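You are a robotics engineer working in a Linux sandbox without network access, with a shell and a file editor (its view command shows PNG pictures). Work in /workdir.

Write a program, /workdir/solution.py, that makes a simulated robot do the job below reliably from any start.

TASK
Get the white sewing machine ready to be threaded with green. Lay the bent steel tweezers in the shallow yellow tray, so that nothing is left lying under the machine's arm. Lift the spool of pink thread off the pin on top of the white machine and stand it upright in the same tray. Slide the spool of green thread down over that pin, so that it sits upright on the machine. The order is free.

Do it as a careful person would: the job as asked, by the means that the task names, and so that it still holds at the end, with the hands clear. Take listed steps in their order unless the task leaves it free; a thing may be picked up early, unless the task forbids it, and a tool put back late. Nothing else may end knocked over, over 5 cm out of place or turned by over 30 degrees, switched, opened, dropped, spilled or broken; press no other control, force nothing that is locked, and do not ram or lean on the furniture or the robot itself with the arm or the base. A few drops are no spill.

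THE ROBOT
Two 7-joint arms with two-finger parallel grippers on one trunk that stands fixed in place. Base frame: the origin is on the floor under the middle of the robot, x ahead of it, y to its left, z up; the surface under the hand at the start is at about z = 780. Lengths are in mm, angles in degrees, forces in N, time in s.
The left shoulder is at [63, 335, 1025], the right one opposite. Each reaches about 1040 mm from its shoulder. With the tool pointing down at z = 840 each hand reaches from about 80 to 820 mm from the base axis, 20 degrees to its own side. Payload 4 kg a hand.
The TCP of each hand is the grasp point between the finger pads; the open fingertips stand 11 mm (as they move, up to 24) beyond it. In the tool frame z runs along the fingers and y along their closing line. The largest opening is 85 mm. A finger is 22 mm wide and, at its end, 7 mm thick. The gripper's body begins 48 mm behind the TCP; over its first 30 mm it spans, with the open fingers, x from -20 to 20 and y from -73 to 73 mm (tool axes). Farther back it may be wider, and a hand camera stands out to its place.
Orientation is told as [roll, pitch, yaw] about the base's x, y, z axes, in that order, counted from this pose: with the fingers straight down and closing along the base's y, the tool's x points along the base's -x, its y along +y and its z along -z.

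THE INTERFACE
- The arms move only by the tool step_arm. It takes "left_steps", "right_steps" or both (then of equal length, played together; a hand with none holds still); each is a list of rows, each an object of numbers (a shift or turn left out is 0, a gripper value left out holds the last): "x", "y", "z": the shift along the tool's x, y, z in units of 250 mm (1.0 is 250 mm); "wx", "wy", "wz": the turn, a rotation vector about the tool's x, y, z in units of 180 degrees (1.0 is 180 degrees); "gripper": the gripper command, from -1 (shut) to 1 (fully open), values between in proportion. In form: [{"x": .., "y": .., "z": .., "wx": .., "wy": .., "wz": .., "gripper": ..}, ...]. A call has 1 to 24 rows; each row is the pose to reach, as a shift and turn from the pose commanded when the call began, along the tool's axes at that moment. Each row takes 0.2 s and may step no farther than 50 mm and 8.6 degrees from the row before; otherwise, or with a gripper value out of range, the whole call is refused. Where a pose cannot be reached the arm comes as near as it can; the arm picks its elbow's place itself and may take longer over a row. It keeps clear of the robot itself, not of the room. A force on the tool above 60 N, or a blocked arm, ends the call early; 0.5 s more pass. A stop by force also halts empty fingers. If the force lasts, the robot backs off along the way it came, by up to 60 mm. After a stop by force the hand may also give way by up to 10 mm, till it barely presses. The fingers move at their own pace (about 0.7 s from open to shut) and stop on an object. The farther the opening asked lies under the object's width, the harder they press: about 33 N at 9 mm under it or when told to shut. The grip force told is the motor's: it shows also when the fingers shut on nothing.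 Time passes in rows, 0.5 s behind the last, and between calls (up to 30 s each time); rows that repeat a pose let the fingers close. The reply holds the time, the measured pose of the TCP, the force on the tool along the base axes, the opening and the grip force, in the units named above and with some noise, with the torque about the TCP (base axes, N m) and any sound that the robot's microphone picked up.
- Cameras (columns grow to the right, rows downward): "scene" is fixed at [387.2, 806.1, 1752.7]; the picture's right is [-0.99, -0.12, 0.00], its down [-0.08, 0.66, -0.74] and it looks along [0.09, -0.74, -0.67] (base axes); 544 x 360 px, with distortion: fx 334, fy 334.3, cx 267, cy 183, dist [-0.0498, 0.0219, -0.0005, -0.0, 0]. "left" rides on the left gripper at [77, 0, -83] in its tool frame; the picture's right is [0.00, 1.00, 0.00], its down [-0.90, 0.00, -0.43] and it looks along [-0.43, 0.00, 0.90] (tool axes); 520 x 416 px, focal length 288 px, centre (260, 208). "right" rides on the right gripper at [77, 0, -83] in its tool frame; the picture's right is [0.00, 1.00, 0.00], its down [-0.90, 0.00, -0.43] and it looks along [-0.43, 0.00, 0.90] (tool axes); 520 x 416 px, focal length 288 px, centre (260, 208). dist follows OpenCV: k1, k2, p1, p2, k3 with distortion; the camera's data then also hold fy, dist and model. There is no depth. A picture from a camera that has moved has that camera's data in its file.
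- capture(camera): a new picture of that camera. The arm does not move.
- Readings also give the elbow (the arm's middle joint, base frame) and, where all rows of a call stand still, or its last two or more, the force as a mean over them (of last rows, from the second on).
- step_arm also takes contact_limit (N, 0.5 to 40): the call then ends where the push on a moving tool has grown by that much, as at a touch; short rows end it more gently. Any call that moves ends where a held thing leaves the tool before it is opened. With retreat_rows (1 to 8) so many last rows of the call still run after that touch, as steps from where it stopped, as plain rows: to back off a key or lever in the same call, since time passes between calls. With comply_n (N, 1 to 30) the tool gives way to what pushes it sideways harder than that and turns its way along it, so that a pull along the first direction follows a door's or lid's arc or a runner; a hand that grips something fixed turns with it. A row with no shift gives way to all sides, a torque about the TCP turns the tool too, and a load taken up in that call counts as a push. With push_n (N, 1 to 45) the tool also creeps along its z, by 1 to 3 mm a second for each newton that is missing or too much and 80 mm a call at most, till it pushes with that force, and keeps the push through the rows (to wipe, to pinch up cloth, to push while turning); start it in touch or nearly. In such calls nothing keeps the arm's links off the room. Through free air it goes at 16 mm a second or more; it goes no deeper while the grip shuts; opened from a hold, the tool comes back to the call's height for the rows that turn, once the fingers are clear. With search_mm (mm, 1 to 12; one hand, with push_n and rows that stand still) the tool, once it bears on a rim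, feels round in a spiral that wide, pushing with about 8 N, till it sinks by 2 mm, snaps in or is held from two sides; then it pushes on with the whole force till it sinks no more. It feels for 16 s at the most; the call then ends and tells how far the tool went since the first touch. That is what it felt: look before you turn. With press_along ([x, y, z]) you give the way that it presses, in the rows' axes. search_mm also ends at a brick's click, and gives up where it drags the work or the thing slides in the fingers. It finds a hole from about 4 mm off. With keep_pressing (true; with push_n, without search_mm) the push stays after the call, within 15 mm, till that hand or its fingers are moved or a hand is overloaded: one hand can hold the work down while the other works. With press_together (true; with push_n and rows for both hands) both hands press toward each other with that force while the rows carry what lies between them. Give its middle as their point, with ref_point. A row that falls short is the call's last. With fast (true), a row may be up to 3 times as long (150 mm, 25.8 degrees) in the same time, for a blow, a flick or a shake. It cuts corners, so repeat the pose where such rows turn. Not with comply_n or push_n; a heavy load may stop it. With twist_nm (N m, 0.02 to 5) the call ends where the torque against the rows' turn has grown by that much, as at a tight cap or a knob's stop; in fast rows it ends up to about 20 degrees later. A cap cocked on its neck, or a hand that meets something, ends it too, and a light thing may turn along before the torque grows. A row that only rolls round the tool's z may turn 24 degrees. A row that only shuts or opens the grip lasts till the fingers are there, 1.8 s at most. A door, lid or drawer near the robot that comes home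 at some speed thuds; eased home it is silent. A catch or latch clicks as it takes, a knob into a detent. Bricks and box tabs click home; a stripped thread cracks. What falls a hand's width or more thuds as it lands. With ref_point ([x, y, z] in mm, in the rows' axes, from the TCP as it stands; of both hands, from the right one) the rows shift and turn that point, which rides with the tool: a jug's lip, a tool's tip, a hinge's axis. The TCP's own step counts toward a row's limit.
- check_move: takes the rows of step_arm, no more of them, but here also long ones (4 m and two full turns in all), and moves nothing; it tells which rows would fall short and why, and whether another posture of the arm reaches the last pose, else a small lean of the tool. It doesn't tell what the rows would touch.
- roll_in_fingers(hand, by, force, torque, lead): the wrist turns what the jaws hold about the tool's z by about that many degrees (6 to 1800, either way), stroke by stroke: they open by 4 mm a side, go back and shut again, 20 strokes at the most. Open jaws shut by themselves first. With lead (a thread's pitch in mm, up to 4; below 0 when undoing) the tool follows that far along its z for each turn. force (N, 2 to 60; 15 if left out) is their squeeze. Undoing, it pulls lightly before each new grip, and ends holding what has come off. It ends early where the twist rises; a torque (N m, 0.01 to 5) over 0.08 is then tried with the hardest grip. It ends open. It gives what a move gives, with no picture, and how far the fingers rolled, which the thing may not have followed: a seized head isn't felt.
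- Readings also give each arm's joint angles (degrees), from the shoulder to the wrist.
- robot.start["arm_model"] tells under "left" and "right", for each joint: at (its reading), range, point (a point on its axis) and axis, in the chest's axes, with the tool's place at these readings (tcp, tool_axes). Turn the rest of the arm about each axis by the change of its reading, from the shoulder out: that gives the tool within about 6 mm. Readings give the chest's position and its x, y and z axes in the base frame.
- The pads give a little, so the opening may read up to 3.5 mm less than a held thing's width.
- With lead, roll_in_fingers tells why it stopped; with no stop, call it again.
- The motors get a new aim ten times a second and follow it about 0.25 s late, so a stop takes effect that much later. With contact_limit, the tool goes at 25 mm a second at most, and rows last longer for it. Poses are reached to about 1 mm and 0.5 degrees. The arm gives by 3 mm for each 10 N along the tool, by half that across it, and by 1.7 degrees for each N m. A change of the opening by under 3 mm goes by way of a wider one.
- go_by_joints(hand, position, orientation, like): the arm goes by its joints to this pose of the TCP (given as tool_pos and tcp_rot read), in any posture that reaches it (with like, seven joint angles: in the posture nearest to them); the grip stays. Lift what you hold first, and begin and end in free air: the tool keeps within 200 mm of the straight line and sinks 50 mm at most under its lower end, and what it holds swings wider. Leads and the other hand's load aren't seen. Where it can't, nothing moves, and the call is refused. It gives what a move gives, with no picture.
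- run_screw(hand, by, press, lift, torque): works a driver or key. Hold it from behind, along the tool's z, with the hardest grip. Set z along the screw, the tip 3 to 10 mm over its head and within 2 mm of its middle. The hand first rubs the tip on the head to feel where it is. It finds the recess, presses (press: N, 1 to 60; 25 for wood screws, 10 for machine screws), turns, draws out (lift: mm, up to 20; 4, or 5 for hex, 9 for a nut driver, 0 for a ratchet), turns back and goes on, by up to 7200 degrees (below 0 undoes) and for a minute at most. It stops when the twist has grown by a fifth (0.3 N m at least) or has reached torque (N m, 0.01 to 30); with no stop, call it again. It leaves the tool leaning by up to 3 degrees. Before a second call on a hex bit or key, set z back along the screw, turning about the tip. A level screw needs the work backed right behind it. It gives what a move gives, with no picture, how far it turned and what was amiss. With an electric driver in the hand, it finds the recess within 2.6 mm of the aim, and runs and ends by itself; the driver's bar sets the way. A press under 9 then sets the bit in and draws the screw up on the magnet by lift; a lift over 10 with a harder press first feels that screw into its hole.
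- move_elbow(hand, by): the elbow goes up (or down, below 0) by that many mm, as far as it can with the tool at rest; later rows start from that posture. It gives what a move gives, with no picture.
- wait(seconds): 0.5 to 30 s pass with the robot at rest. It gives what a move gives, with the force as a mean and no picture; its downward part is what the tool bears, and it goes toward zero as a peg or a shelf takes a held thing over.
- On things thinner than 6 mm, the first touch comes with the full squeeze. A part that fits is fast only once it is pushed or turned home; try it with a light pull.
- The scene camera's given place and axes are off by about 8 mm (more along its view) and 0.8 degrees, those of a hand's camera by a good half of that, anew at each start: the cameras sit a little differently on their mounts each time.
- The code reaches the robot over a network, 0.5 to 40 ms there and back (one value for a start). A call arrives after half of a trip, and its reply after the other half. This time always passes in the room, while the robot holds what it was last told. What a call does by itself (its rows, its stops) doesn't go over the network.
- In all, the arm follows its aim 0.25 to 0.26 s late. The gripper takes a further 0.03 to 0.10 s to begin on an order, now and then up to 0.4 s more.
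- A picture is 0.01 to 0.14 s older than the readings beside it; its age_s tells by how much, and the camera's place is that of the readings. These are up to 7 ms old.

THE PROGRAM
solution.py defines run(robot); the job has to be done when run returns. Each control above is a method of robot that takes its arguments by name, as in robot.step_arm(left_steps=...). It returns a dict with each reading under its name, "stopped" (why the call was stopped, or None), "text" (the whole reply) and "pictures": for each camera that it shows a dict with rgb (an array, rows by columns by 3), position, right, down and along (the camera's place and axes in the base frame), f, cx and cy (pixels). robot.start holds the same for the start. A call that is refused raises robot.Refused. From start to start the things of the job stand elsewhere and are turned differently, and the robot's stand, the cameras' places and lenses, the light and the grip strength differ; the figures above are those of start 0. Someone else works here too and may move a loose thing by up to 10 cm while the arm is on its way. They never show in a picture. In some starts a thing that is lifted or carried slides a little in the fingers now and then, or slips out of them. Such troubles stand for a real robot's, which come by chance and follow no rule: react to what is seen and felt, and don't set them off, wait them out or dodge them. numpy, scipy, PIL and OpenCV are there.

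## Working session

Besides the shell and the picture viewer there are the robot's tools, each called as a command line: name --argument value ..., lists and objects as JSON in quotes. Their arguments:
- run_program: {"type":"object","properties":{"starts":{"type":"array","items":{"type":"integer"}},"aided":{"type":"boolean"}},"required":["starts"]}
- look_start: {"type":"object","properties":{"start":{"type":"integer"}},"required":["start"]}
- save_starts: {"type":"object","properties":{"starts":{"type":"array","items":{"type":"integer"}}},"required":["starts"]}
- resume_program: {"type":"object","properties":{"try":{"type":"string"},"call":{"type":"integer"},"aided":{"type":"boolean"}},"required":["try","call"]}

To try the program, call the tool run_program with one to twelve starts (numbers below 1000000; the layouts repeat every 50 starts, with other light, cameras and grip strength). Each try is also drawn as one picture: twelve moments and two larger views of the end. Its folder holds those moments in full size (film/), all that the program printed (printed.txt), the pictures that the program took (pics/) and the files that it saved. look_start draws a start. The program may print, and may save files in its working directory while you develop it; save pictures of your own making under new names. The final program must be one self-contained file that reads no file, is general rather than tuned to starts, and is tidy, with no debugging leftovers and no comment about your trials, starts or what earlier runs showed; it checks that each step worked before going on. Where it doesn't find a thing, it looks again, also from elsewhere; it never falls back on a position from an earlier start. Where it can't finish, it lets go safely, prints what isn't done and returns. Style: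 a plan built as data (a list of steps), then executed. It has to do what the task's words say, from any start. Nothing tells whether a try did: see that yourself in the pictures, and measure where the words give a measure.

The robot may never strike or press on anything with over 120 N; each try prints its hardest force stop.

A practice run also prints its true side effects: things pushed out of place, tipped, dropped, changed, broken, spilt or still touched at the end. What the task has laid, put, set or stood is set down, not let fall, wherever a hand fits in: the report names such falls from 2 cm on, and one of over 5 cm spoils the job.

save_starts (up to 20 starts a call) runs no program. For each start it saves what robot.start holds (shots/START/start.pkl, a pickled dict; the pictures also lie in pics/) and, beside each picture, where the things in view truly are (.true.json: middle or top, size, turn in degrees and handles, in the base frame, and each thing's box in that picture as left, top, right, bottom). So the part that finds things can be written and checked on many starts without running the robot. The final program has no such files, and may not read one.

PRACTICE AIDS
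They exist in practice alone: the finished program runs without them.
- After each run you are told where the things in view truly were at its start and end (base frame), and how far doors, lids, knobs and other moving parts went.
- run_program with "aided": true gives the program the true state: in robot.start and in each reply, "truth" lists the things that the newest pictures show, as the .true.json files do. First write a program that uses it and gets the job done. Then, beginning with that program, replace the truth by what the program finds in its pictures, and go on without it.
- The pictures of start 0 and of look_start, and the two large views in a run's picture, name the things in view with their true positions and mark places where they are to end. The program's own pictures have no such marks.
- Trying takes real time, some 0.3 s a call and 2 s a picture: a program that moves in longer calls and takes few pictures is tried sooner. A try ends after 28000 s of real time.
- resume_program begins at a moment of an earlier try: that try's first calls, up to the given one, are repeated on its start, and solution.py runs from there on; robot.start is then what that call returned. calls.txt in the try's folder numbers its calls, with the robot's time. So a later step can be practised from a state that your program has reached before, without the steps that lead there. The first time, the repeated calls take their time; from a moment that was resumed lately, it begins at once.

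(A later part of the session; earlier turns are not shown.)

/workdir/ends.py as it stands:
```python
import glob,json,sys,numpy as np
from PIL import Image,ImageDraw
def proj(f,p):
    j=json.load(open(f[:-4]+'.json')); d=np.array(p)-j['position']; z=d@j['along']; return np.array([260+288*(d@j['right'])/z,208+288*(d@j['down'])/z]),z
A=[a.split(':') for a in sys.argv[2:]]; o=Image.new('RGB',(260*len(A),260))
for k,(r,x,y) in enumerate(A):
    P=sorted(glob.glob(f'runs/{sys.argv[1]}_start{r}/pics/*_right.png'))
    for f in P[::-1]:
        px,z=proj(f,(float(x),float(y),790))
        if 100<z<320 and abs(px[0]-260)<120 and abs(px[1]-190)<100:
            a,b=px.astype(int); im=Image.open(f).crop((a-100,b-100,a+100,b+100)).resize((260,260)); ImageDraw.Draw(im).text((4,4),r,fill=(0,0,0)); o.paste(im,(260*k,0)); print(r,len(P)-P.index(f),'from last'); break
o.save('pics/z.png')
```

run_program --starts '[817,818,819,820,821,822,823,824,825,826,827,828]'

```text
start 817: the program ran to its end; ended at 263 s after 131 calls; force stops 0; side effects: none; picture: runs/077_start817/film.png
truly, at the start (base frame, mm): bent tweezers middle [818.0, -76.0, 865.0], turned 62.0 degrees; empty parts tray top [520.0, 180.0, 782.0], turned -90.0 degrees; thread spool middle [852.0, -205.0, 1093.0], turned 96.0 degrees; thread spool middle [393.0, 193.0, 801.0], turned 37.0 degrees; front machine spool pin top [852.0, -205.0, 1071.0], turned -90.0 degrees
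truly, at the end (base frame, mm): empty parts tray top [520.0, 181.0, 782.0], turned -90.0 degrees; thread spool middle [853.0, -205.0, 1093.0], turned -57.0 degrees; front machine spool pin top [852.0, -205.0, 1071.0], turned -90.0 degrees
truly, parts that move: front machine stitch dial turns from 0 (shut) to 180 (open) degrees: 0 at the start, 0 to 0 on the way, 0 at the end; front machine bobbin winder slides from 0 (shut) to 10 (open) mm: 0 at the start, 0 to 0 on the way, 0 at the end; front machine stitch length dial turns from 0 (shut) to 120 (open) degrees: 40 at the start, 40 to 40 on the way, 40 at the end; front machine tension dial turns from 0 (shut) to 200 (open) degrees: 80 at the start, 80 to 80 on the way, 80 at the end; front machine handwheel turns from 0 (shut) to 360 (open) degrees: -0 at the start, -0 to -0 on the way, -0 at the end; front machine reverse lever slides from 0 (shut) to 13 (open) mm: -0 at the start, -0 to -0 on the way, -0 at the end; tweezers leg turns from 0 (shut) to 3 (open) degrees: -0 at the start, -0 to 3.1 on the way, -0 at the end; front machine presser foot slides from 0 (shut) to 9 (open) mm: -0 at the start, -0 to -0 on the way, -0 at the end
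Trying to slide the green spool over the pin: the fingers missed the green spool.
The job is done.

start 818: the program ran to its end; ended at 243 s after 119 calls; force stops 0; side effects: none; picture: runs/077_start818/film.png
truly, at the start (base frame, mm): bent tweezers middle [818.0, -76.0, 865.0], turned 62.0 degrees; empty parts tray top [520.0, 180.0, 782.0], turned -90.0 degrees; thread spool middle [852.0, -205.0, 1093.0], turned 96.0 degrees; thread spool middle [404.0, 151.0, 801.0], turned -164.0 degrees; front machine spool pin top [852.0, -205.0, 1071.0], turned -90.0 degrees
truly, at the end (base frame, mm): bent tweezers middle [524.0, 181.0, 787.0], turned 57.0 degrees; empty parts tray top [520.0, 180.0, 782.0], turned -90.0 degrees; thread spool middle [507.0, 213.0, 804.0], turned 170.0 degrees; thread spool middle [853.0, -205.0, 1093.0], turned 119.0 degrees; front machine spool pin top [852.0, -205.0, 1071.0], turned -90.0 degrees
truly, parts that move: front machine stitch dial turns from 0 (shut) to 180 (open) degrees: 0 at the start, 0 to 0 on the way, 0 at the end; front machine bobbin winder slides from 0 (shut) to 10 (open) mm: 0 at the start, 0 to 0 on the way, 0 at the end; front machine stitch length dial turns from 0 (shut) to 120 (open) degrees: 40 at the start, 40 to 40 on the way, 40 at the end; front machine tension dial turns from 0 (shut) to 200 (open) degrees: 80 at the start, 80 to 80 on the way, 80 at the end; front machine handwheel turns from 0 (shut) to 360 (open) degrees: -0 at the start, -0 to -0 on the way, 0 at the end; front machine reverse lever slides from 0 (shut) to 13 (open) mm: -0 at the start, -0 to -0 on the way, -0 at the end; tweezers leg turns from 0 (shut) to 3 (open) degrees: -0 at the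 start, -0 to 3.1 on the way, -0 at the end; rear machine stitch dial turns from 0 (shut) to 180 (open) degrees: 0 at the start, 0 to 0 on the way, 0 at the end
The job is done.

start 819: the program ran to its end; ended at 272 s after 124 calls; force stops 0; side effects: none; picture: runs/077_start819/film.png
truly, at the start (base frame, mm): bent tweezers middle [768.0, -25.0, 865.0], turned 62.0 degrees; empty parts tray top [470.0, 230.0, 782.0], turned -90.0 degrees; thread spool middle [802.0, -155.0, 1093.0], turned 96.0 degrees; thread spool middle [397.0, -105.0, 801.0], turned -46.0 degrees; front machine spool pin top [802.0, -155.0, 1071.0], turned -90.0 degrees; front machine stitch dial middle [696.0, -158.0, 1010.0], turned to 0.0 degrees (shut 0.0, open 180.0); front machine bobbin winder middle [756.0, -128.0, 1076.0], slid to 0.0 (shut 0.0, open 10.0)
truly, at the end (base frame, mm): bent tweezers middle [471.0, 233.0, 787.0], turned 57.0 degrees; empty parts tray top [470.0, 230.0, 782.0], turned -90.0 degrees; thread spool middle [802.0, -156.0, 1093.0], turned -124.0 degrees; front machine spool pin top [802.0, -155.0, 1071.0], turned -90.0 degrees; front machine stitch dial middle [696.0, -158.0, 1010.0], turned to 0.0 degrees (shut 0.0, open 180.0); front machine bobbin winder middle [756.0, -128.0, 1076.0], slid to 0.0 (shut 0.0, open 10.0)
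truly, parts that move: front machine stitch dial turns from 0 (shut) to 180 (open) degrees: 0 at the start, 0 to 0 on the way, 0 at the end; front machine bobbin winder slides from 0 (shut) to 10 (open) mm: 0 at the start, 0 to 0 on the way, 0 at the end; front machine stitch length dial turns from 0 (shut) to 120 (open) degrees: 40 at the start, 40 to 40 on the way, 40 at the end; front machine tension dial turns from 0 (shut) to 200 (open) degrees: 80 at the start, 80 to 80 on the way, 80 at the end; front machine handwheel turns from 0 (shut) to 360 (open) degrees: -0 at the start, -0 to -0 on the way, -0 at the end; front machine reverse lever slides from 0 (shut) to 13 (open) mm: -0 at the start, -0 to -0 on the way, -0 at the end; tweezers leg turns from 0 (shut) to 3 (open) degrees: -0 at the start, -0 to 3.1 on the way, -0 at the end; rear machine stitch dial turns from 0 (shut) to 180 (open) degrees: 0 at the start, 0 to 0 on the way, 0 at the end
The job is done.

start 820: the program ran to its end; ended at 250 s after 120 calls; force stops 0; side effects: none; picture: runs/077_start820/film.png
truly, at the start (base frame, mm): bent tweezers middle [818.0, -76.0, 865.0], turned 62.0 degrees; empty parts tray top [520.0, 180.0, 782.0], turned -90.0 degrees; thread spool middle [852.0, -205.0, 1093.0], turned 96.0 degrees; thread spool middle [423.0, -218.0, 801.0], turned 28.0 degrees; front machine spool pin top [852.0, -205.0, 1071.0], turned -90.0 degrees
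truly, at the end (base frame, mm): bent tweezers middle [524.0, 182.0, 787.0], turned 57.0 degrees; empty parts tray top [520.0, 180.0, 782.0], turned -90.0 degrees; thread spool middle [512.0, 214.0, 804.0], turned -175.0 degrees; thread spool middle [853.0, -205.0, 1093.0], turned -40.0 degrees; front machine spool pin top [852.0, -205.0, 1071.0], turned -90.0 degrees
truly, parts that move: front machine stitch dial turns from 0 (shut) to 180 (open) degrees: 0 at the start, 0 to 0 on the way, 0 at the end; front machine bobbin winder slides from 0 (shut) to 10 (open) mm: 0 at the start, 0 to 0 on the way, 0 at the end; front machine stitch length dial turns from 0 (shut) to 120 (open) degrees: 40 at the start, 40 to 40 on the way, 40 at the end; front machine tension dial turns from 0 (shut) to 200 (open) degrees: 80 at the start, 80 to 80 on the way, 80 at the end; front machine handwheel turns from 0 (shut) to 360 (open) degrees: -0 at the start, -0 to -0 on the way, 0 at the end; front machine reverse lever slides from 0 (shut) to 13 (open) mm: -0 at the start, -0 to -0 on the way, -0 at the end; tweezers leg turns from 0 (shut) to 3 (open) degrees: -0 at the start, -0 to 3.1 on the way, -0 at the end; front machine power switch turns from 0 (shut) to 24 (open) degrees: -0 at the start, -0 to -0 on the way, -0 at the end
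The job is done.

start 821: the program ran to its end; ended at 259 s after 126 calls; force stops 0; side effects: none; picture: runs/077_start821/film.png
truly, at the start (base frame, mm): bent tweezers middle [718.0, -76.0, 865.0], turned 62.0 degrees; empty parts tray top [420.0, 180.0, 782.0], turned -90.0 degrees; thread spool middle [752.0, -205.0, 1093.0], turned 96.0 degrees; thread spool middle [326.0, -211.0, 801.0], turned -1.0 degrees; front machine spool pin top [752.0, -205.0, 1071.0], turned -90.0 degrees; front machine stitch dial middle [646.0, -208.0, 1010.0], turned to 0.0 degrees (shut 0.0, open 180.0); front machine bobbin winder middle [706.0, -178.0, 1076.0], slid to 0.0 (shut 0.0, open 10.0); front machine tension dial middle [708.0, -62.0, 1073.0], turned to 80.0 degrees (shut 0.0, open 200.0)
truly, at the end (base frame, mm): bent tweezers middle [423.0, 182.0, 787.0], turned 57.0 degrees; empty parts tray top [420.0, 180.0, 782.0], turned -90.0 degrees; thread spool middle [407.0, 217.0, 804.0], turned -177.0 degrees; thread spool middle [753.0, -206.0, 1093.0], turned -105.0 degrees; front machine spool pin top [752.0, -205.0, 1071.0], turned -90.0 degrees; front machine bobbin winder middle [706.0, -178.0, 1076.0], slid to 0.0 (shut 0.0, open 10.0); front machine stitch dial middle [646.0, -208.0, 1010.0], turned to 0.0 degrees (shut 0.0, open 180.0); front machine tension dial middle [708.0, -62.0, 1073.0], turned to 80.0 degrees (shut 0.0, open 200.0); front machine stitch length dial middle [646.0, -208.0, 944.0], turned to 40.0 degrees (shut 0.0, open 120.0)
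truly, parts that move: front machine stitch dial turns from 0 (shut) to 180 (open) degrees: 0 at the start, 0 to 0 on the way, 0 at the end; front machine bobbin winder slides from 0 (shut) to 10 (open) mm: 0 at the start, 0 to 0 on the way, 0 at the end; front machine tension dial turns from 0 (shut) to 200 (open) degrees: 80 at the start, 80 to 80 on the way, 80 at the end; front machine stitch length dial turns from 0 (shut) to 120 (open) degrees: 40 at the start, 40 to 40 on the way, 40 at the end; front machine handwheel turns from 0 (shut) to 360 (open) degrees: -0 at the start, -0 to -0 on the way, 0 at the end; front machine reverse lever slides from 0 (shut) to 13 (open) mm: -0 at the start, -0 to -0 on the way, -0 at the end; tweezers leg turns from 0 (shut) to 3 (open) degrees: -0 at the start, -0 to 3.1 on the way, -0 at the end; front machine bobbin cover slides from 0 (shut) to 32 (open) mm: 0 at the start, 0 to 0 on the way, 0 at the end
The job is done.

start 822: the program ran to its end; ended at 478 s after 221 calls; force stops 0; side effects: none; picture: runs/077_start822/film.png
truly, at the start (base frame, mm): bent tweezers middle [668.0, -125.0, 865.0], turned 62.0 degrees; empty parts tray top [370.0, 130.0, 782.0], turned -90.0 degrees; thread spool middle [702.0, -255.0, 1093.0], turned 96.0 degrees; thread spool middle [236.0, 136.0, 801.0], turned 79.0 degrees; front machine spool pin top [702.0, -255.0, 1071.0], turned -90.0 degrees; front machine tension dial middle [658.0, -112.0, 1073.0], turned to 80.0 degrees (shut 0.0, open 200.0); front machine bobbin winder middle [656.0, -228.0, 1076.0], slid to 0.0 (shut 0.0, open 10.0); front machine stitch dial middle [596.0, -258.0, 1010.0], turned to 0.0 degrees (shut 0.0, open 180.0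); front machine stitch length dial middle [596.0, -258.0, 944.0], turned to 40.0 degrees (shut 0.0, open 120.0)
truly, at the end (base frame, mm): empty parts tray top [370.0, 130.0, 782.0], turned -90.0 degrees; thread spool middle [355.0, 98.0, 804.0], turned -136.0 degrees; thread spool middle [703.0, -255.0, 1093.0], turned -14.0 degrees; front machine spool pin top [702.0, -255.0, 1071.0], turned -90.0 degrees; front machine tension dial middle [658.0, -112.0, 1073.0], turned to 80.0 degrees (shut 0.0, open 200.0); front machine bobbin winder middle [656.0, -228.0, 1076.0], slid to 0.0 (shut 0.0, open 10.0); front machine stitch dial middle [596.0, -258.0, 1010.0], turned to 0.0 degrees (shut 0.0, open 180.0); front machine stitch length dial middle [596.0, -258.0, 944.0], turned to 40.0 degrees (shut 0.0, open 120.0); front machine handwheel middle [666.0, -327.0, 1000.0], turned to -0.0 degrees (shut 0.0, open 360.0)
truly, parts that move: front machine tension dial turns from 0 (shut) to 200 (open) degrees: 80 at the start, 80 to 80 on the way, 80 at the end; front machine bobbin winder slides from 0 (shut) to 10 (open) mm: 0 at the start, 0 to 0 on the way, 0 at the end; front machine stitch dial turns from 0 (shut) to 180 (open) degrees: 0 at the start, 0 to 0 on the way, 0 at the end; front machine stitch length dial turns from 0 (shut) to 120 (open) degrees: 40 at the start, 40 to 40 on the way, 40 at the end; front machine handwheel turns from 0 (shut) to 360 (open) degrees: -0 at the start, -0 to -0 on the way, -0 at the end; front machine reverse lever slides from 0 (shut) to 13 (open) mm: -0 at the start, -0 to -0 on the way, -0 at the end; tweezers leg turns from 0 (shut) to 3 (open) degrees: -0 at the start, -0 to 3.1 on the way, -0 at the end; front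 machine bobbin cover slides from 0 (shut) to 32 (open) mm: 0 at the start, 0 to 0 on the way, 0 at the end
Trying to stand the pink spool in the tray: the fingers lost the pink spool.
Trying to stand the pink spool in the tray: the pink spool has to be laid down and taken anew.
Trying to stand the pink spool in the tray: the pink spool has to be laid down and taken anew.
The job is done.

start 823: the program ran to its end; ended at 238 s after 118 calls; force stops 0; side effects: none; picture: runs/077_start823/film.png
truly, at the start (base frame, mm): bent tweezers middle [768.0, -126.0, 865.0], turned 62.0 degrees; empty parts tray top [470.0, 130.0, 782.0], turned -90.0 degrees; thread spool middle [802.0, -255.0, 1093.0], turned 96.0 degrees; thread spool middle [322.0, -43.0, 801.0], turned -169.0 degrees; front machine spool pin top [802.0, -255.0, 1071.0], turned -90.0 degrees
truly, at the end (base frame, mm): empty parts tray top [471.0, 131.0, 782.0], turned -90.0 degrees; thread spool middle [459.0, 165.0, 804.0], turned 154.0 degrees; thread spool middle [802.0, -255.0, 1093.0], turned 91.0 degrees; front machine spool pin top [802.0, -255.0, 1071.0], turned -90.0 degrees; front machine tension dial middle [758.0, -112.0, 1073.0], turned to 80.0 degrees (shut 0.0, open 200.0); front machine stitch dial middle [696.0, -258.0, 1010.0], turned to 0.0 degrees (shut 0.0, open 180.0); front machine bobbin winder middle [756.0, -228.0, 1076.0], slid to 0.0 (shut 0.0, open 10.0); front machine take-up lever middle [741.0, -69.0, 1047.0], slid to 0.0 (shut 0.0, open 46.0)
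truly, parts that move: front machine tension dial turns from 0 (shut) to 200 (open) degrees: 80 at the start, 80 to 80 on the way, 80 at the end; front machine stitch dial turns from 0 (shut) to 180 (open) degrees: 0 at the start, 0 to 0 on the way, 0 at the end; front machine bobbin winder slides from 0 (shut) to 10 (open) mm: 0 at the start, 0 to 0 on the way, 0 at the end; front machine take-up lever slides from 0 (shut) to 46 (open) mm: 0 at the start, 0 to 0 on the way, 0 at the end; front machine stitch length dial turns from 0 (shut) to 120 (open) degrees: 40 at the start, 40 to 40 on the way, 40 at the end; front machine reverse lever slides from 0 (shut) to 13 (open) mm: -0 at the start, -0 to -0 on the way, -0 at the end; front machine handwheel turns from 0 (shut) to 360 (open) degrees: -0 at the start, -0 to -0 on the way, 0 at the end; tweezers leg turns from 0 (shut) to 3 (open) degrees: -0 at the start, -0 to 3.1 on the way, -0 at the end
The job is done.

start 824: the program ran to its end; ended at 268 s after 134 calls; force stops 0; side effects: none; picture: runs/077_start824/film.png
truly, at the start (base frame, mm): bent tweezers middle [818.0, -76.0, 865.0], turned 62.0 degrees; empty parts tray top [520.0, 180.0, 782.0], turned -90.0 degrees; thread spool middle [852.0, -205.0, 1093.0], turned 96.0 degrees; thread spool middle [508.0, -114.0, 801.0], turned -84.0 degrees; front machine spool pin top [852.0, -205.0, 1071.0], turned -90.0 degrees
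truly, at the end (base frame, mm): bent tweezers middle [524.0, 184.0, 787.0], turned 57.0 degrees; empty parts tray top [520.0, 180.0, 782.0], turned -90.0 degrees; thread spool middle [537.0, 148.0, 804.0], turned 111.0 degrees; thread spool middle [853.0, -205.0, 1093.0], turned -146.0 degrees; front machine spool pin top [852.0, -205.0, 1071.0], turned -90.0 degrees
truly, parts that move: front machine stitch dial turns from 0 (shut) to 180 (open) degrees: 0 at the start, 0 to 0 on the way, 0 at the end; front machine bobbin winder slides from 0 (shut) to 10 (open) mm: 0 at the start, 0 to 0 on the way, 0 at the end; front machine stitch length dial turns from 0 (shut) to 120 (open) degrees: 40 at the start, 40 to 40 on the way, 40 at the end; front machine tension dial turns from 0 (shut) to 200 (open) degrees: 80 at the start, 80 to 80 on the way, 80 at the end; front machine handwheel turns from 0 (shut) to 360 (open) degrees: -0 at the start, -0 to -0 on the way, -0 at the end; front machine reverse lever slides from 0 (shut) to 13 (open) mm: -0 at the start, -0 to -0 on the way, -0 at the end; tweezers leg turns from 0 (shut) to 3 (open) degrees: -0 at the start, -0 to 3.1 on the way, -0 at the end; rear machine stitch dial turns from 0 (shut) to 180 (open) degrees: 0 at the start, 0 to 0 on the way, 0 at the end
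Trying to slide the green spool over the pin: the fingers missed the green spool.
The job is done.

start 825: the program ran to its end; ended at 249 s after 121 calls; force stops 0; side effects: none; picture: runs/077_start825/film.png
truly, at the start (base frame, mm): bent tweezers middle [718.0, -76.0, 865.0], turned 62.0 degrees; empty parts tray top [420.0, 180.0, 782.0], turned -90.0 degrees; thread spool middle [752.0, -205.0, 1093.0], turned 96.0 degrees; thread spool middle [371.0, -136.0, 801.0], turned 52.0 degrees; front machine spool pin top [752.0, -205.0, 1071.0], turned -90.0 degrees; front machine stitch dial middle [646.0, -208.0, 1010.0], turned to 0.0 degrees (shut 0.0, open 180.0); front machine bobbin winder middle [706.0, -178.0, 1076.0], slid to 0.0 (shut 0.0, open 10.0); front machine tension dial middle [708.0, -62.0, 1073.0], turned to 80.0 degrees (shut 0.0, open 200.0)
truly, at the end (base frame, mm): bent tweezers middle [423.0, 180.0, 787.0], turned 57.0 degrees; empty parts tray top [420.0, 180.0, 782.0], turned -90.0 degrees; thread spool middle [411.0, 214.0, 804.0], turned -164.0 degrees; thread spool middle [753.0, -204.0, 1093.0], turned -27.0 degrees; front machine spool pin top [752.0, -205.0, 1071.0], turned -90.0 degrees; front machine bobbin winder middle [706.0, -178.0, 1076.0], slid to 0.0 (shut 0.0, open 10.0); front machine stitch dial middle [646.0, -208.0, 1010.0], turned to 0.0 degrees (shut 0.0, open 180.0); front machine tension dial middle [708.0, -62.0, 1073.0], turned to 80.0 degrees (shut 0.0, open 200.0); front machine stitch length dial middle [646.0, -208.0, 944.0], turned to 40.0 degrees (shut 0.0, open 120.0)
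truly, parts that move: front machine stitch dial turns from 0 (shut) to 180 (open) degrees: 0 at the start, 0 to 0 on the way, 0 at the end; front machine bobbin winder slides from 0 (shut) to 10 (open) mm: 0 at the start, 0 to 0 on the way, 0 at the end; front machine tension dial turns from 0 (shut) to 200 (open) degrees: 80 at the start, 80 to 80 on the way, 80 at the end; front machine stitch length dial turns from 0 (shut) to 120 (open) degrees: 40 at the start, 40 to 40 on the way, 40 at the end; front machine handwheel turns from 0 (shut) to 360 (open) degrees: -0 at the start, -0 to -0 on the way, -0 at the end; front machine reverse lever slides from 0 (shut) to 13 (open) mm: -0 at the start, -0 to -0 on the way, -0 at the end; tweezers leg turns from 0 (shut) to 3 (open) degrees: -0 at the start, -0 to 3.1 on the way, -0 at the end; front machine presser foot slides from 0 (shut) to 9 (open) mm: -0 at the start, -0 to -0 on the way, -0 at the end
The job is done.

start 826: the program ran to its end; ended at 289 s after 140 calls; force stops 0; side effects: none; picture: runs/077_start826/film.png
truly, at the start (base frame, mm): bent tweezers middle [668.0, -226.0, 865.0], turned 62.0 degrees; empty parts tray top [370.0, 30.0, 782.0], turned -90.0 degrees; thread spool middle [702.0, -355.0, 1093.0], turned 96.0 degrees; thread spool middle [220.0, -121.0, 801.0], turned 159.0 degrees; front machine spool pin top [702.0, -355.0, 1071.0], turned -90.0 degrees; denim swatch middle [523.0, 256.0, 781.0]; cotton swatch middle [533.0, 396.0, 780.0]; front machine tension dial middle [658.0, -212.0, 1073.0], turned to 80.0 degrees (shut 0.0, open 200.0); front machine stitch dial middle [596.0, -358.0, 1010.0], turned to 0.0 degrees (shut 0.0, open 180.0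); front machine bobbin winder middle [656.0, -328.0, 1076.0], slid to 0.0 (shut 0.0, open 10.0); marking chalk middle [521.0, 539.0, 783.0], turned -20.0 degrees; calico swatch middle [524.0, 117.0, 780.0]
truly, at the end (base frame, mm): empty parts tray top [373.0, 28.0, 782.0], turned -90.0 degrees; thread spool middle [367.0, 64.0, 804.0], turned -176.0 degrees; thread spool middle [703.0, -355.0, 1093.0], turned 69.0 degrees; front machine spool pin top [702.0, -355.0, 1071.0], turned -90.0 degrees; front machine tension dial middle [658.0, -212.0, 1073.0], turned to 80.0 degrees (shut 0.0, open 200.0); front machine bobbin winder middle [656.0, -328.0, 1076.0], slid to 0.0 (shut 0.0, open 10.0); front machine stitch dial middle [596.0, -358.0, 1010.0], turned to 0.0 degrees (shut 0.0, open 180.0)
truly, parts that move: front machine tension dial turns from 0 (shut) to 200 (open) degrees: 80 at the start, 80 to 80 on the way, 80 at the end; front machine stitch dial turns from 0 (shut) to 180 (open) degrees: 0 at the start, 0 to 0 on the way, 0 at the end; front machine bobbin winder slides from 0 (shut) to 10 (open) mm: 0 at the start, 0 to 0 on the way, 0 at the end; front machine stitch length dial turns from 0 (shut) to 120 (open) degrees: 40 at the start, 40 to 40 on the way, 40 at the end; front machine reverse lever slides from 0 (shut) to 13 (open) mm: -0 at the start, -0 to -0 on the way, -0 at the end; tweezers leg turns from 0 (shut) to 3 (open) degrees: -0 at the start, -0 to 3.1 on the way, -0 at the end; front machine presser foot slides from 0 (shut) to 9 (open) mm: -0 at the start, -0 to -0 on the way, -0 at the end; front machine handwheel turns from 0 (shut) to 360 (open) degrees: -0 at the start, -0 to -0 on the way, 0 at the end
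Trying to lay the tweezers in the tray: the fingers lost the tweezers.
The job is done.

start 827: the program ran to its end; ended at 308 s after 156 calls; force stops 0; side effects: none; picture: runs/077_start827/film.png
truly, at the start (base frame, mm): bent tweezers middle [718.0, -75.0, 865.0], turned 62.0 degrees; empty parts tray top [420.0, 180.0, 782.0], turned -90.0 degrees; thread spool middle [752.0, -205.0, 1093.0], turned 96.0 degrees; thread spool middle [265.0, 141.0, 801.0], turned 90.0 degrees; front machine spool pin top [752.0, -205.0, 1071.0], turned -90.0 degrees; front machine stitch dial middle [646.0, -208.0, 1010.0], turned to 0.0 degrees (shut 0.0, open 180.0); front machine bobbin winder middle [706.0, -178.0, 1076.0], slid to 0.0 (shut 0.0, open 10.0); front machine tension dial middle [708.0, -62.0, 1073.0], turned to 80.0 degrees (shut 0.0, open 200.0); front machine stitch length dial middle [646.0, -208.0, 944.0], turned to 40.0 degrees (shut 0.0, open 120.0)
truly, at the end (base frame, mm): empty parts tray top [421.0, 181.0, 782.0], turned -90.0 degrees; thread spool middle [753.0, -205.0, 1093.0], turned 13.0 degrees; front machine spool pin top [752.0, -205.0, 1071.0], turned -90.0 degrees; front machine bobbin winder middle [706.0, -178.0, 1076.0], slid to 0.0 (shut 0.0, open 10.0); front machine stitch dial middle [646.0, -208.0, 1010.0], turned to 0.0 degrees (shut 0.0, open 180.0); front machine tension dial middle [708.0, -62.0, 1073.0], turned to 80.0 degrees (shut 0.0, open 200.0); front machine stitch length dial middle [646.0, -208.0, 944.0], turned to 40.0 degrees (shut 0.0, open 120.0)
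truly, parts that move: front machine stitch dial turns from 0 (shut) to 180 (open) degrees: 0 at the start, 0 to 0 on the way, 0 at the end; front machine bobbin winder slides from 0 (shut) to 10 (open) mm: 0 at the start, 0 to 0 on the way, 0 at the end; front machine tension dial turns from 0 (shut) to 200 (open) degrees: 80 at the start, 80 to 80 on the way, 80 at the end; front machine stitch length dial turns from 0 (shut) to 120 (open) degrees: 40 at the start, 40 to 40 on the way, 40 at the end; front machine handwheel turns from 0 (shut) to 360 (open) degrees: -0 at the start, -0 to -0 on the way, -0 at the end; front machine reverse lever slides from 0 (shut) to 13 (open) mm: -0 at the start, -0 to -0 on the way, -0 at the end; tweezers leg turns from 0 (shut) to 3 (open) degrees: -0 at the start, -0 to 3.1 on the way, -0 at the end; front machine bobbin cover slides from 0 (shut) to 32 (open) mm: 0 at the start, 0 to 0 on the way, 0 at the end
Trying to lay the tweezers in the tray: the fingers lost the tweezers.
Trying to slide the green spool over the pin: the fingers missed the green spool.
The job is done.

start 828: the program ran to its end; ended at 290 s after 145 calls; force stops 0; side effects: none; picture: runs/077_start828/film.png
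truly, at the start (base frame, mm): bent tweezers middle [818.0, -76.0, 865.0], turned 62.0 degrees; empty parts tray top [520.0, 180.0, 782.0], turned -90.0 degrees; thread spool middle [852.0, -205.0, 1093.0], turned 96.0 degrees; thread spool middle [433.0, -218.0, 801.0], turned 150.0 degrees; front machine spool pin top [852.0, -205.0, 1071.0], turned -90.0 degrees
truly, at the end (base frame, mm): bent tweezers middle [519.0, 180.0, 787.0], turned 58.0 degrees; empty parts tray top [520.0, 180.0, 782.0], turned -90.0 degrees; thread spool middle [851.0, -205.0, 1093.0], turned 84.0 degrees; front machine spool pin top [852.0, -205.0, 1071.0], turned -90.0 degrees
truly, parts that move: front machine stitch dial turns from 0 (shut) to 180 (open) degrees: 0 at the start, 0 to 0 on the way, 0 at the end; front machine bobbin winder slides from 0 (shut) to 10 (open) mm: 0 at the start, 0 to 0 on the way, 0 at the end; front machine stitch length dial turns from 0 (shut) to 120 (open) degrees: 40 at the start, 40 to 40 on the way, 40 at the end; front machine tension dial turns from 0 (shut) to 200 (open) degrees: 80 at the start, 80 to 80 on the way, 80 at the end; front machine handwheel turns from 0 (shut) to 360 (open) degrees: -0 at the start, -0 to -0 on the way, -0 at the end; front machine reverse lever slides from 0 (shut) to 13 (open) mm: -0 at the start, -0 to -0 on the way, -0 at the end; tweezers leg turns from 0 (shut) to 3 (open) degrees: -0 at the start, -0 to 3.1 on the way, -0 at the end; rear machine stitch dial turns from 0 (shut) to 180 (open) degrees: 0 at the start, 0 to 0 on the way, 0 at the end
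The job is done.
```

```bash
cd /workdir; cmp solution.py cand_077.py && echo same; python3 ends.py 077 817:520:181 819:470:230 822:370:130 823:471:131 826:373:28 827:421:181 828:520:180; ls -la pics/z.png; wc solution.py
```

```text
same
817 2 from last
819 2 from last
822 2 from last
823 2 from last
826 2 from last
827 2 from last
828 2 from last
-rw-r--r-- 1 agent agent 521905 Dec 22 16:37 pics/z.png
 1622 10494 84027 solution.py
```

View /workdir/pics/z.png

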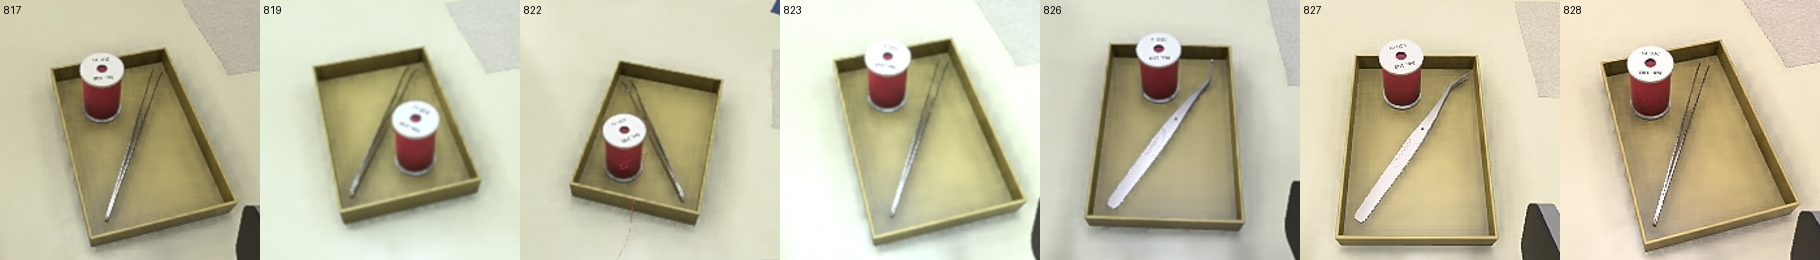

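```bash
cd /workdir; cat ends.py; ls | head -100; ls tries 2>/dev/null | tail -15
```

```text
import glob,json,sys,numpy as np
from PIL import Image,ImageDraw
def proj(f,p):
    j=json.load(open(f[:-4]+'.json')); d=np.array(p)-j['position']; z=d@j['along']; return np.array([260+288*(d@j['right'])/z,208+288*(d@j['down'])/z]),z
A=[a.split(':') for a in sys.argv[2:]]; o=Image.new('RGB',(260*len(A),260))
for k,(r,x,y) in enumerate(A):
    P=sorted(glob.glob(f'runs/{sys.argv[1]}_start{r}/pics/*_right.png'))
    for f in P[::-1]:
        px,z=proj(f,(float(x),float(y),790))
        if 100<z<320 and abs(px[0]-260)<120 and abs(px[1]-190)<100:
            a,b=px.astype(int); im=Image.open(f).crop((a-100,b-100,a+100,b+100)).resize((260,260)); ImageDraw.Draw(im).text((4,4),r,fill=(0,0,0)); o.paste(im,(260*k,0)); print(r,len(P)-P.index(f),'from last'); break
o.save('pics/z.png')
bird.py
cal.py
cal2.py
cand.py
cand_068.py
cand_071.py
cand_075.py
cand_077.py
clutter.py
dev
dev_024
dev_044
dev_046
dev_048
dev_056
dev_068
dev_071
dev_075
dev_077
ends.py
final_048.py
final_056.py
final_071.py
final_075.py
g1.txt
held2.pkl
heldcases.pkl
lay.py
lg.py
mk.sh
mock.py
mont.py
mounts.pkl
mounts0.pkl
mounts1.pkl
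mountsA0.pkl
mountsA1.pkl
p1.txt
pics
runs
sh.py
shots
solution.py
start0
t1.py
t1.txt
t2.py
t2.txt
t3.py
t4.py
t5.py
t6.py
t7.py
t8.py
tab.py
tl.py
tm.py
tm2.py
tm3.py
tm4.py
tm5.py
tr.sh
tv1.py
tv10.py
tv11.py
tv12.py
tv13.py
tv14.py
tv15.py
tv16.py
tv17.py
tv18.py
tv19.py
tv2.pkl
tv2.py
tv20.py
tv21.py
tv21_0.pkl
tv21_0a.pkl
tv21_1.pkl
tv21_1a.pkl
tv22.py
tv23.py
tv24.py
tv24_0.pkl
tv24_1.pkl
tv25.py
tv26.py
tv27.py
tv28.py
tv29.py
tv3.py
tv30.py
tv31.py
tv32.py
tv33.py
tv34.py
tv4.py
tv5.py
```

```bash
cd /workdir; python3 -m py_compile solution.py && echo compiles; grep -nE "^(import|from) " solution.py; echo "--- file / truth use:"; grep -nE "open\(|pickle|imwrite|imread|\.save\(|np\.load|truth|\.json" solution.py; echo "--- trial comments:"; grep -niE "debug|todo|trial|start [0-9]|run [0-9]" solution.py; echo "--- tail:"; tail -75 solution.py; ls runs | grep ^077
```

```text
compiles
6:import contextlib
7:import copy
8:import functools
9:import itertools
10:import warnings
11:from collections import namedtuple
13:import cv2
14:import numpy as np
15:from scipy.spatial.transform import Rotation as Rot
--- file / truth use:
--- trial comments:
--- tail:
    def things_are_found(self):
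        return {"pink spool", "tray", "green spool"} <= self.things.keys()

    def lay_tweezers_in_tray(self):
        self.lay_tweezers(self.tray_lines, "tray")

    def tweezers_lie_in_tray(self):
        tweezers = self.locate("tweezers")
        return self.things["tray"].inside(tweezers.points()).min() > -5 and "tweezers" not in self.fallen

    def stand_spool_in_tray(self):
        self.set_spool_down(lambda: self.spool_placings(self.tray_spots()), "tray")

    def pink_stands_in_tray(self):
        spool = self.locate("pink spool")
        return spool.upright and self.things["tray"].inside(spool.middle) > 8 and "pink spool" not in self.fallen

    def pick_green(self):
        if "pink spool" in self.things and self.on_pin(self.things["pink spool"]):
            raise Failure("the pink spool is still on the pin")
        self.pick_spool("green spool")

    def green_sits_on_pin(self):
        return self.on_pin(self.locate("green spool")) and "green spool" not in self.fallen

    def clear_hands(self):
        self.arm.travel([(abs(side), [(self.OVERVIEW + [0, side, 0], aim(0, 22))]) for side in (0, 100, -100)])


# ---------------------------------------------------------------- the plan

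Step = namedtuple("Step", "goal actions is_done")

PREPARATION = [
    Step("stand the left arm aside", [Job.park_left], Job.left_is_parked),
    Step("find the machine, the tray and the spools", [Job.find_things], Job.things_are_found),
]
PLAN = [
    Step("lay the tweezers in the tray", [Job.pick_tweezers, Job.lay_tweezers_in_tray], Job.tweezers_lie_in_tray),
    Step("stand the pink spool in the tray", [lambda job: job.pick_spool("pink spool"), Job.stand_spool_in_tray],
         Job.pink_stands_in_tray),
    Step("slide the green spool over the pin", [Job.pick_green, Job.slide_onto_pin], Job.green_sits_on_pin),
]
ATTEMPTS, ROUNDS = 5, 3


def carry_out(job, step):
    """Act till the step's check holds. Whether it holds at last, and whether anything had to be done for it."""
    for attempt in range(ATTEMPTS + 1):
        try:
            if step.is_done(job):
                return True, attempt > 0
        except Failure as failure:
            print(f"Cannot {step.goal}: {failure}.")
            break
        try:
            for action in step.actions if attempt < ATTEMPTS else []:
                action(job)
        except (Failure, job.robot.Refused) as failure:
            print(f"Trying to {step.goal}: {failure}.")
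            job.free_hand()
    return False, True


def run(robot):
    job, undone = Job(robot), PLAN
    if all(carry_out(job, step)[0] for step in PREPARATION):
        # A later step may upset an earlier one, so the plan is gone through till nothing is left to do.
        for _ in range(ROUNDS):
            results = [carry_out(job, step) for step in PLAN]
            undone = [step for step, (done, _) in zip(PLAN, results) if not done]
            if not any(acted for _, acted in results):
                break
    job.clear_hands()
    print("Not done: " + "; ".join(step.goal for step in undone) + "." if undone else "The job is done.")
077_start817
077_start818
077_start819
077_start820
077_start821
077_start822
077_start823
077_start824
077_start825
077_start826
077_start827
077_start828
```

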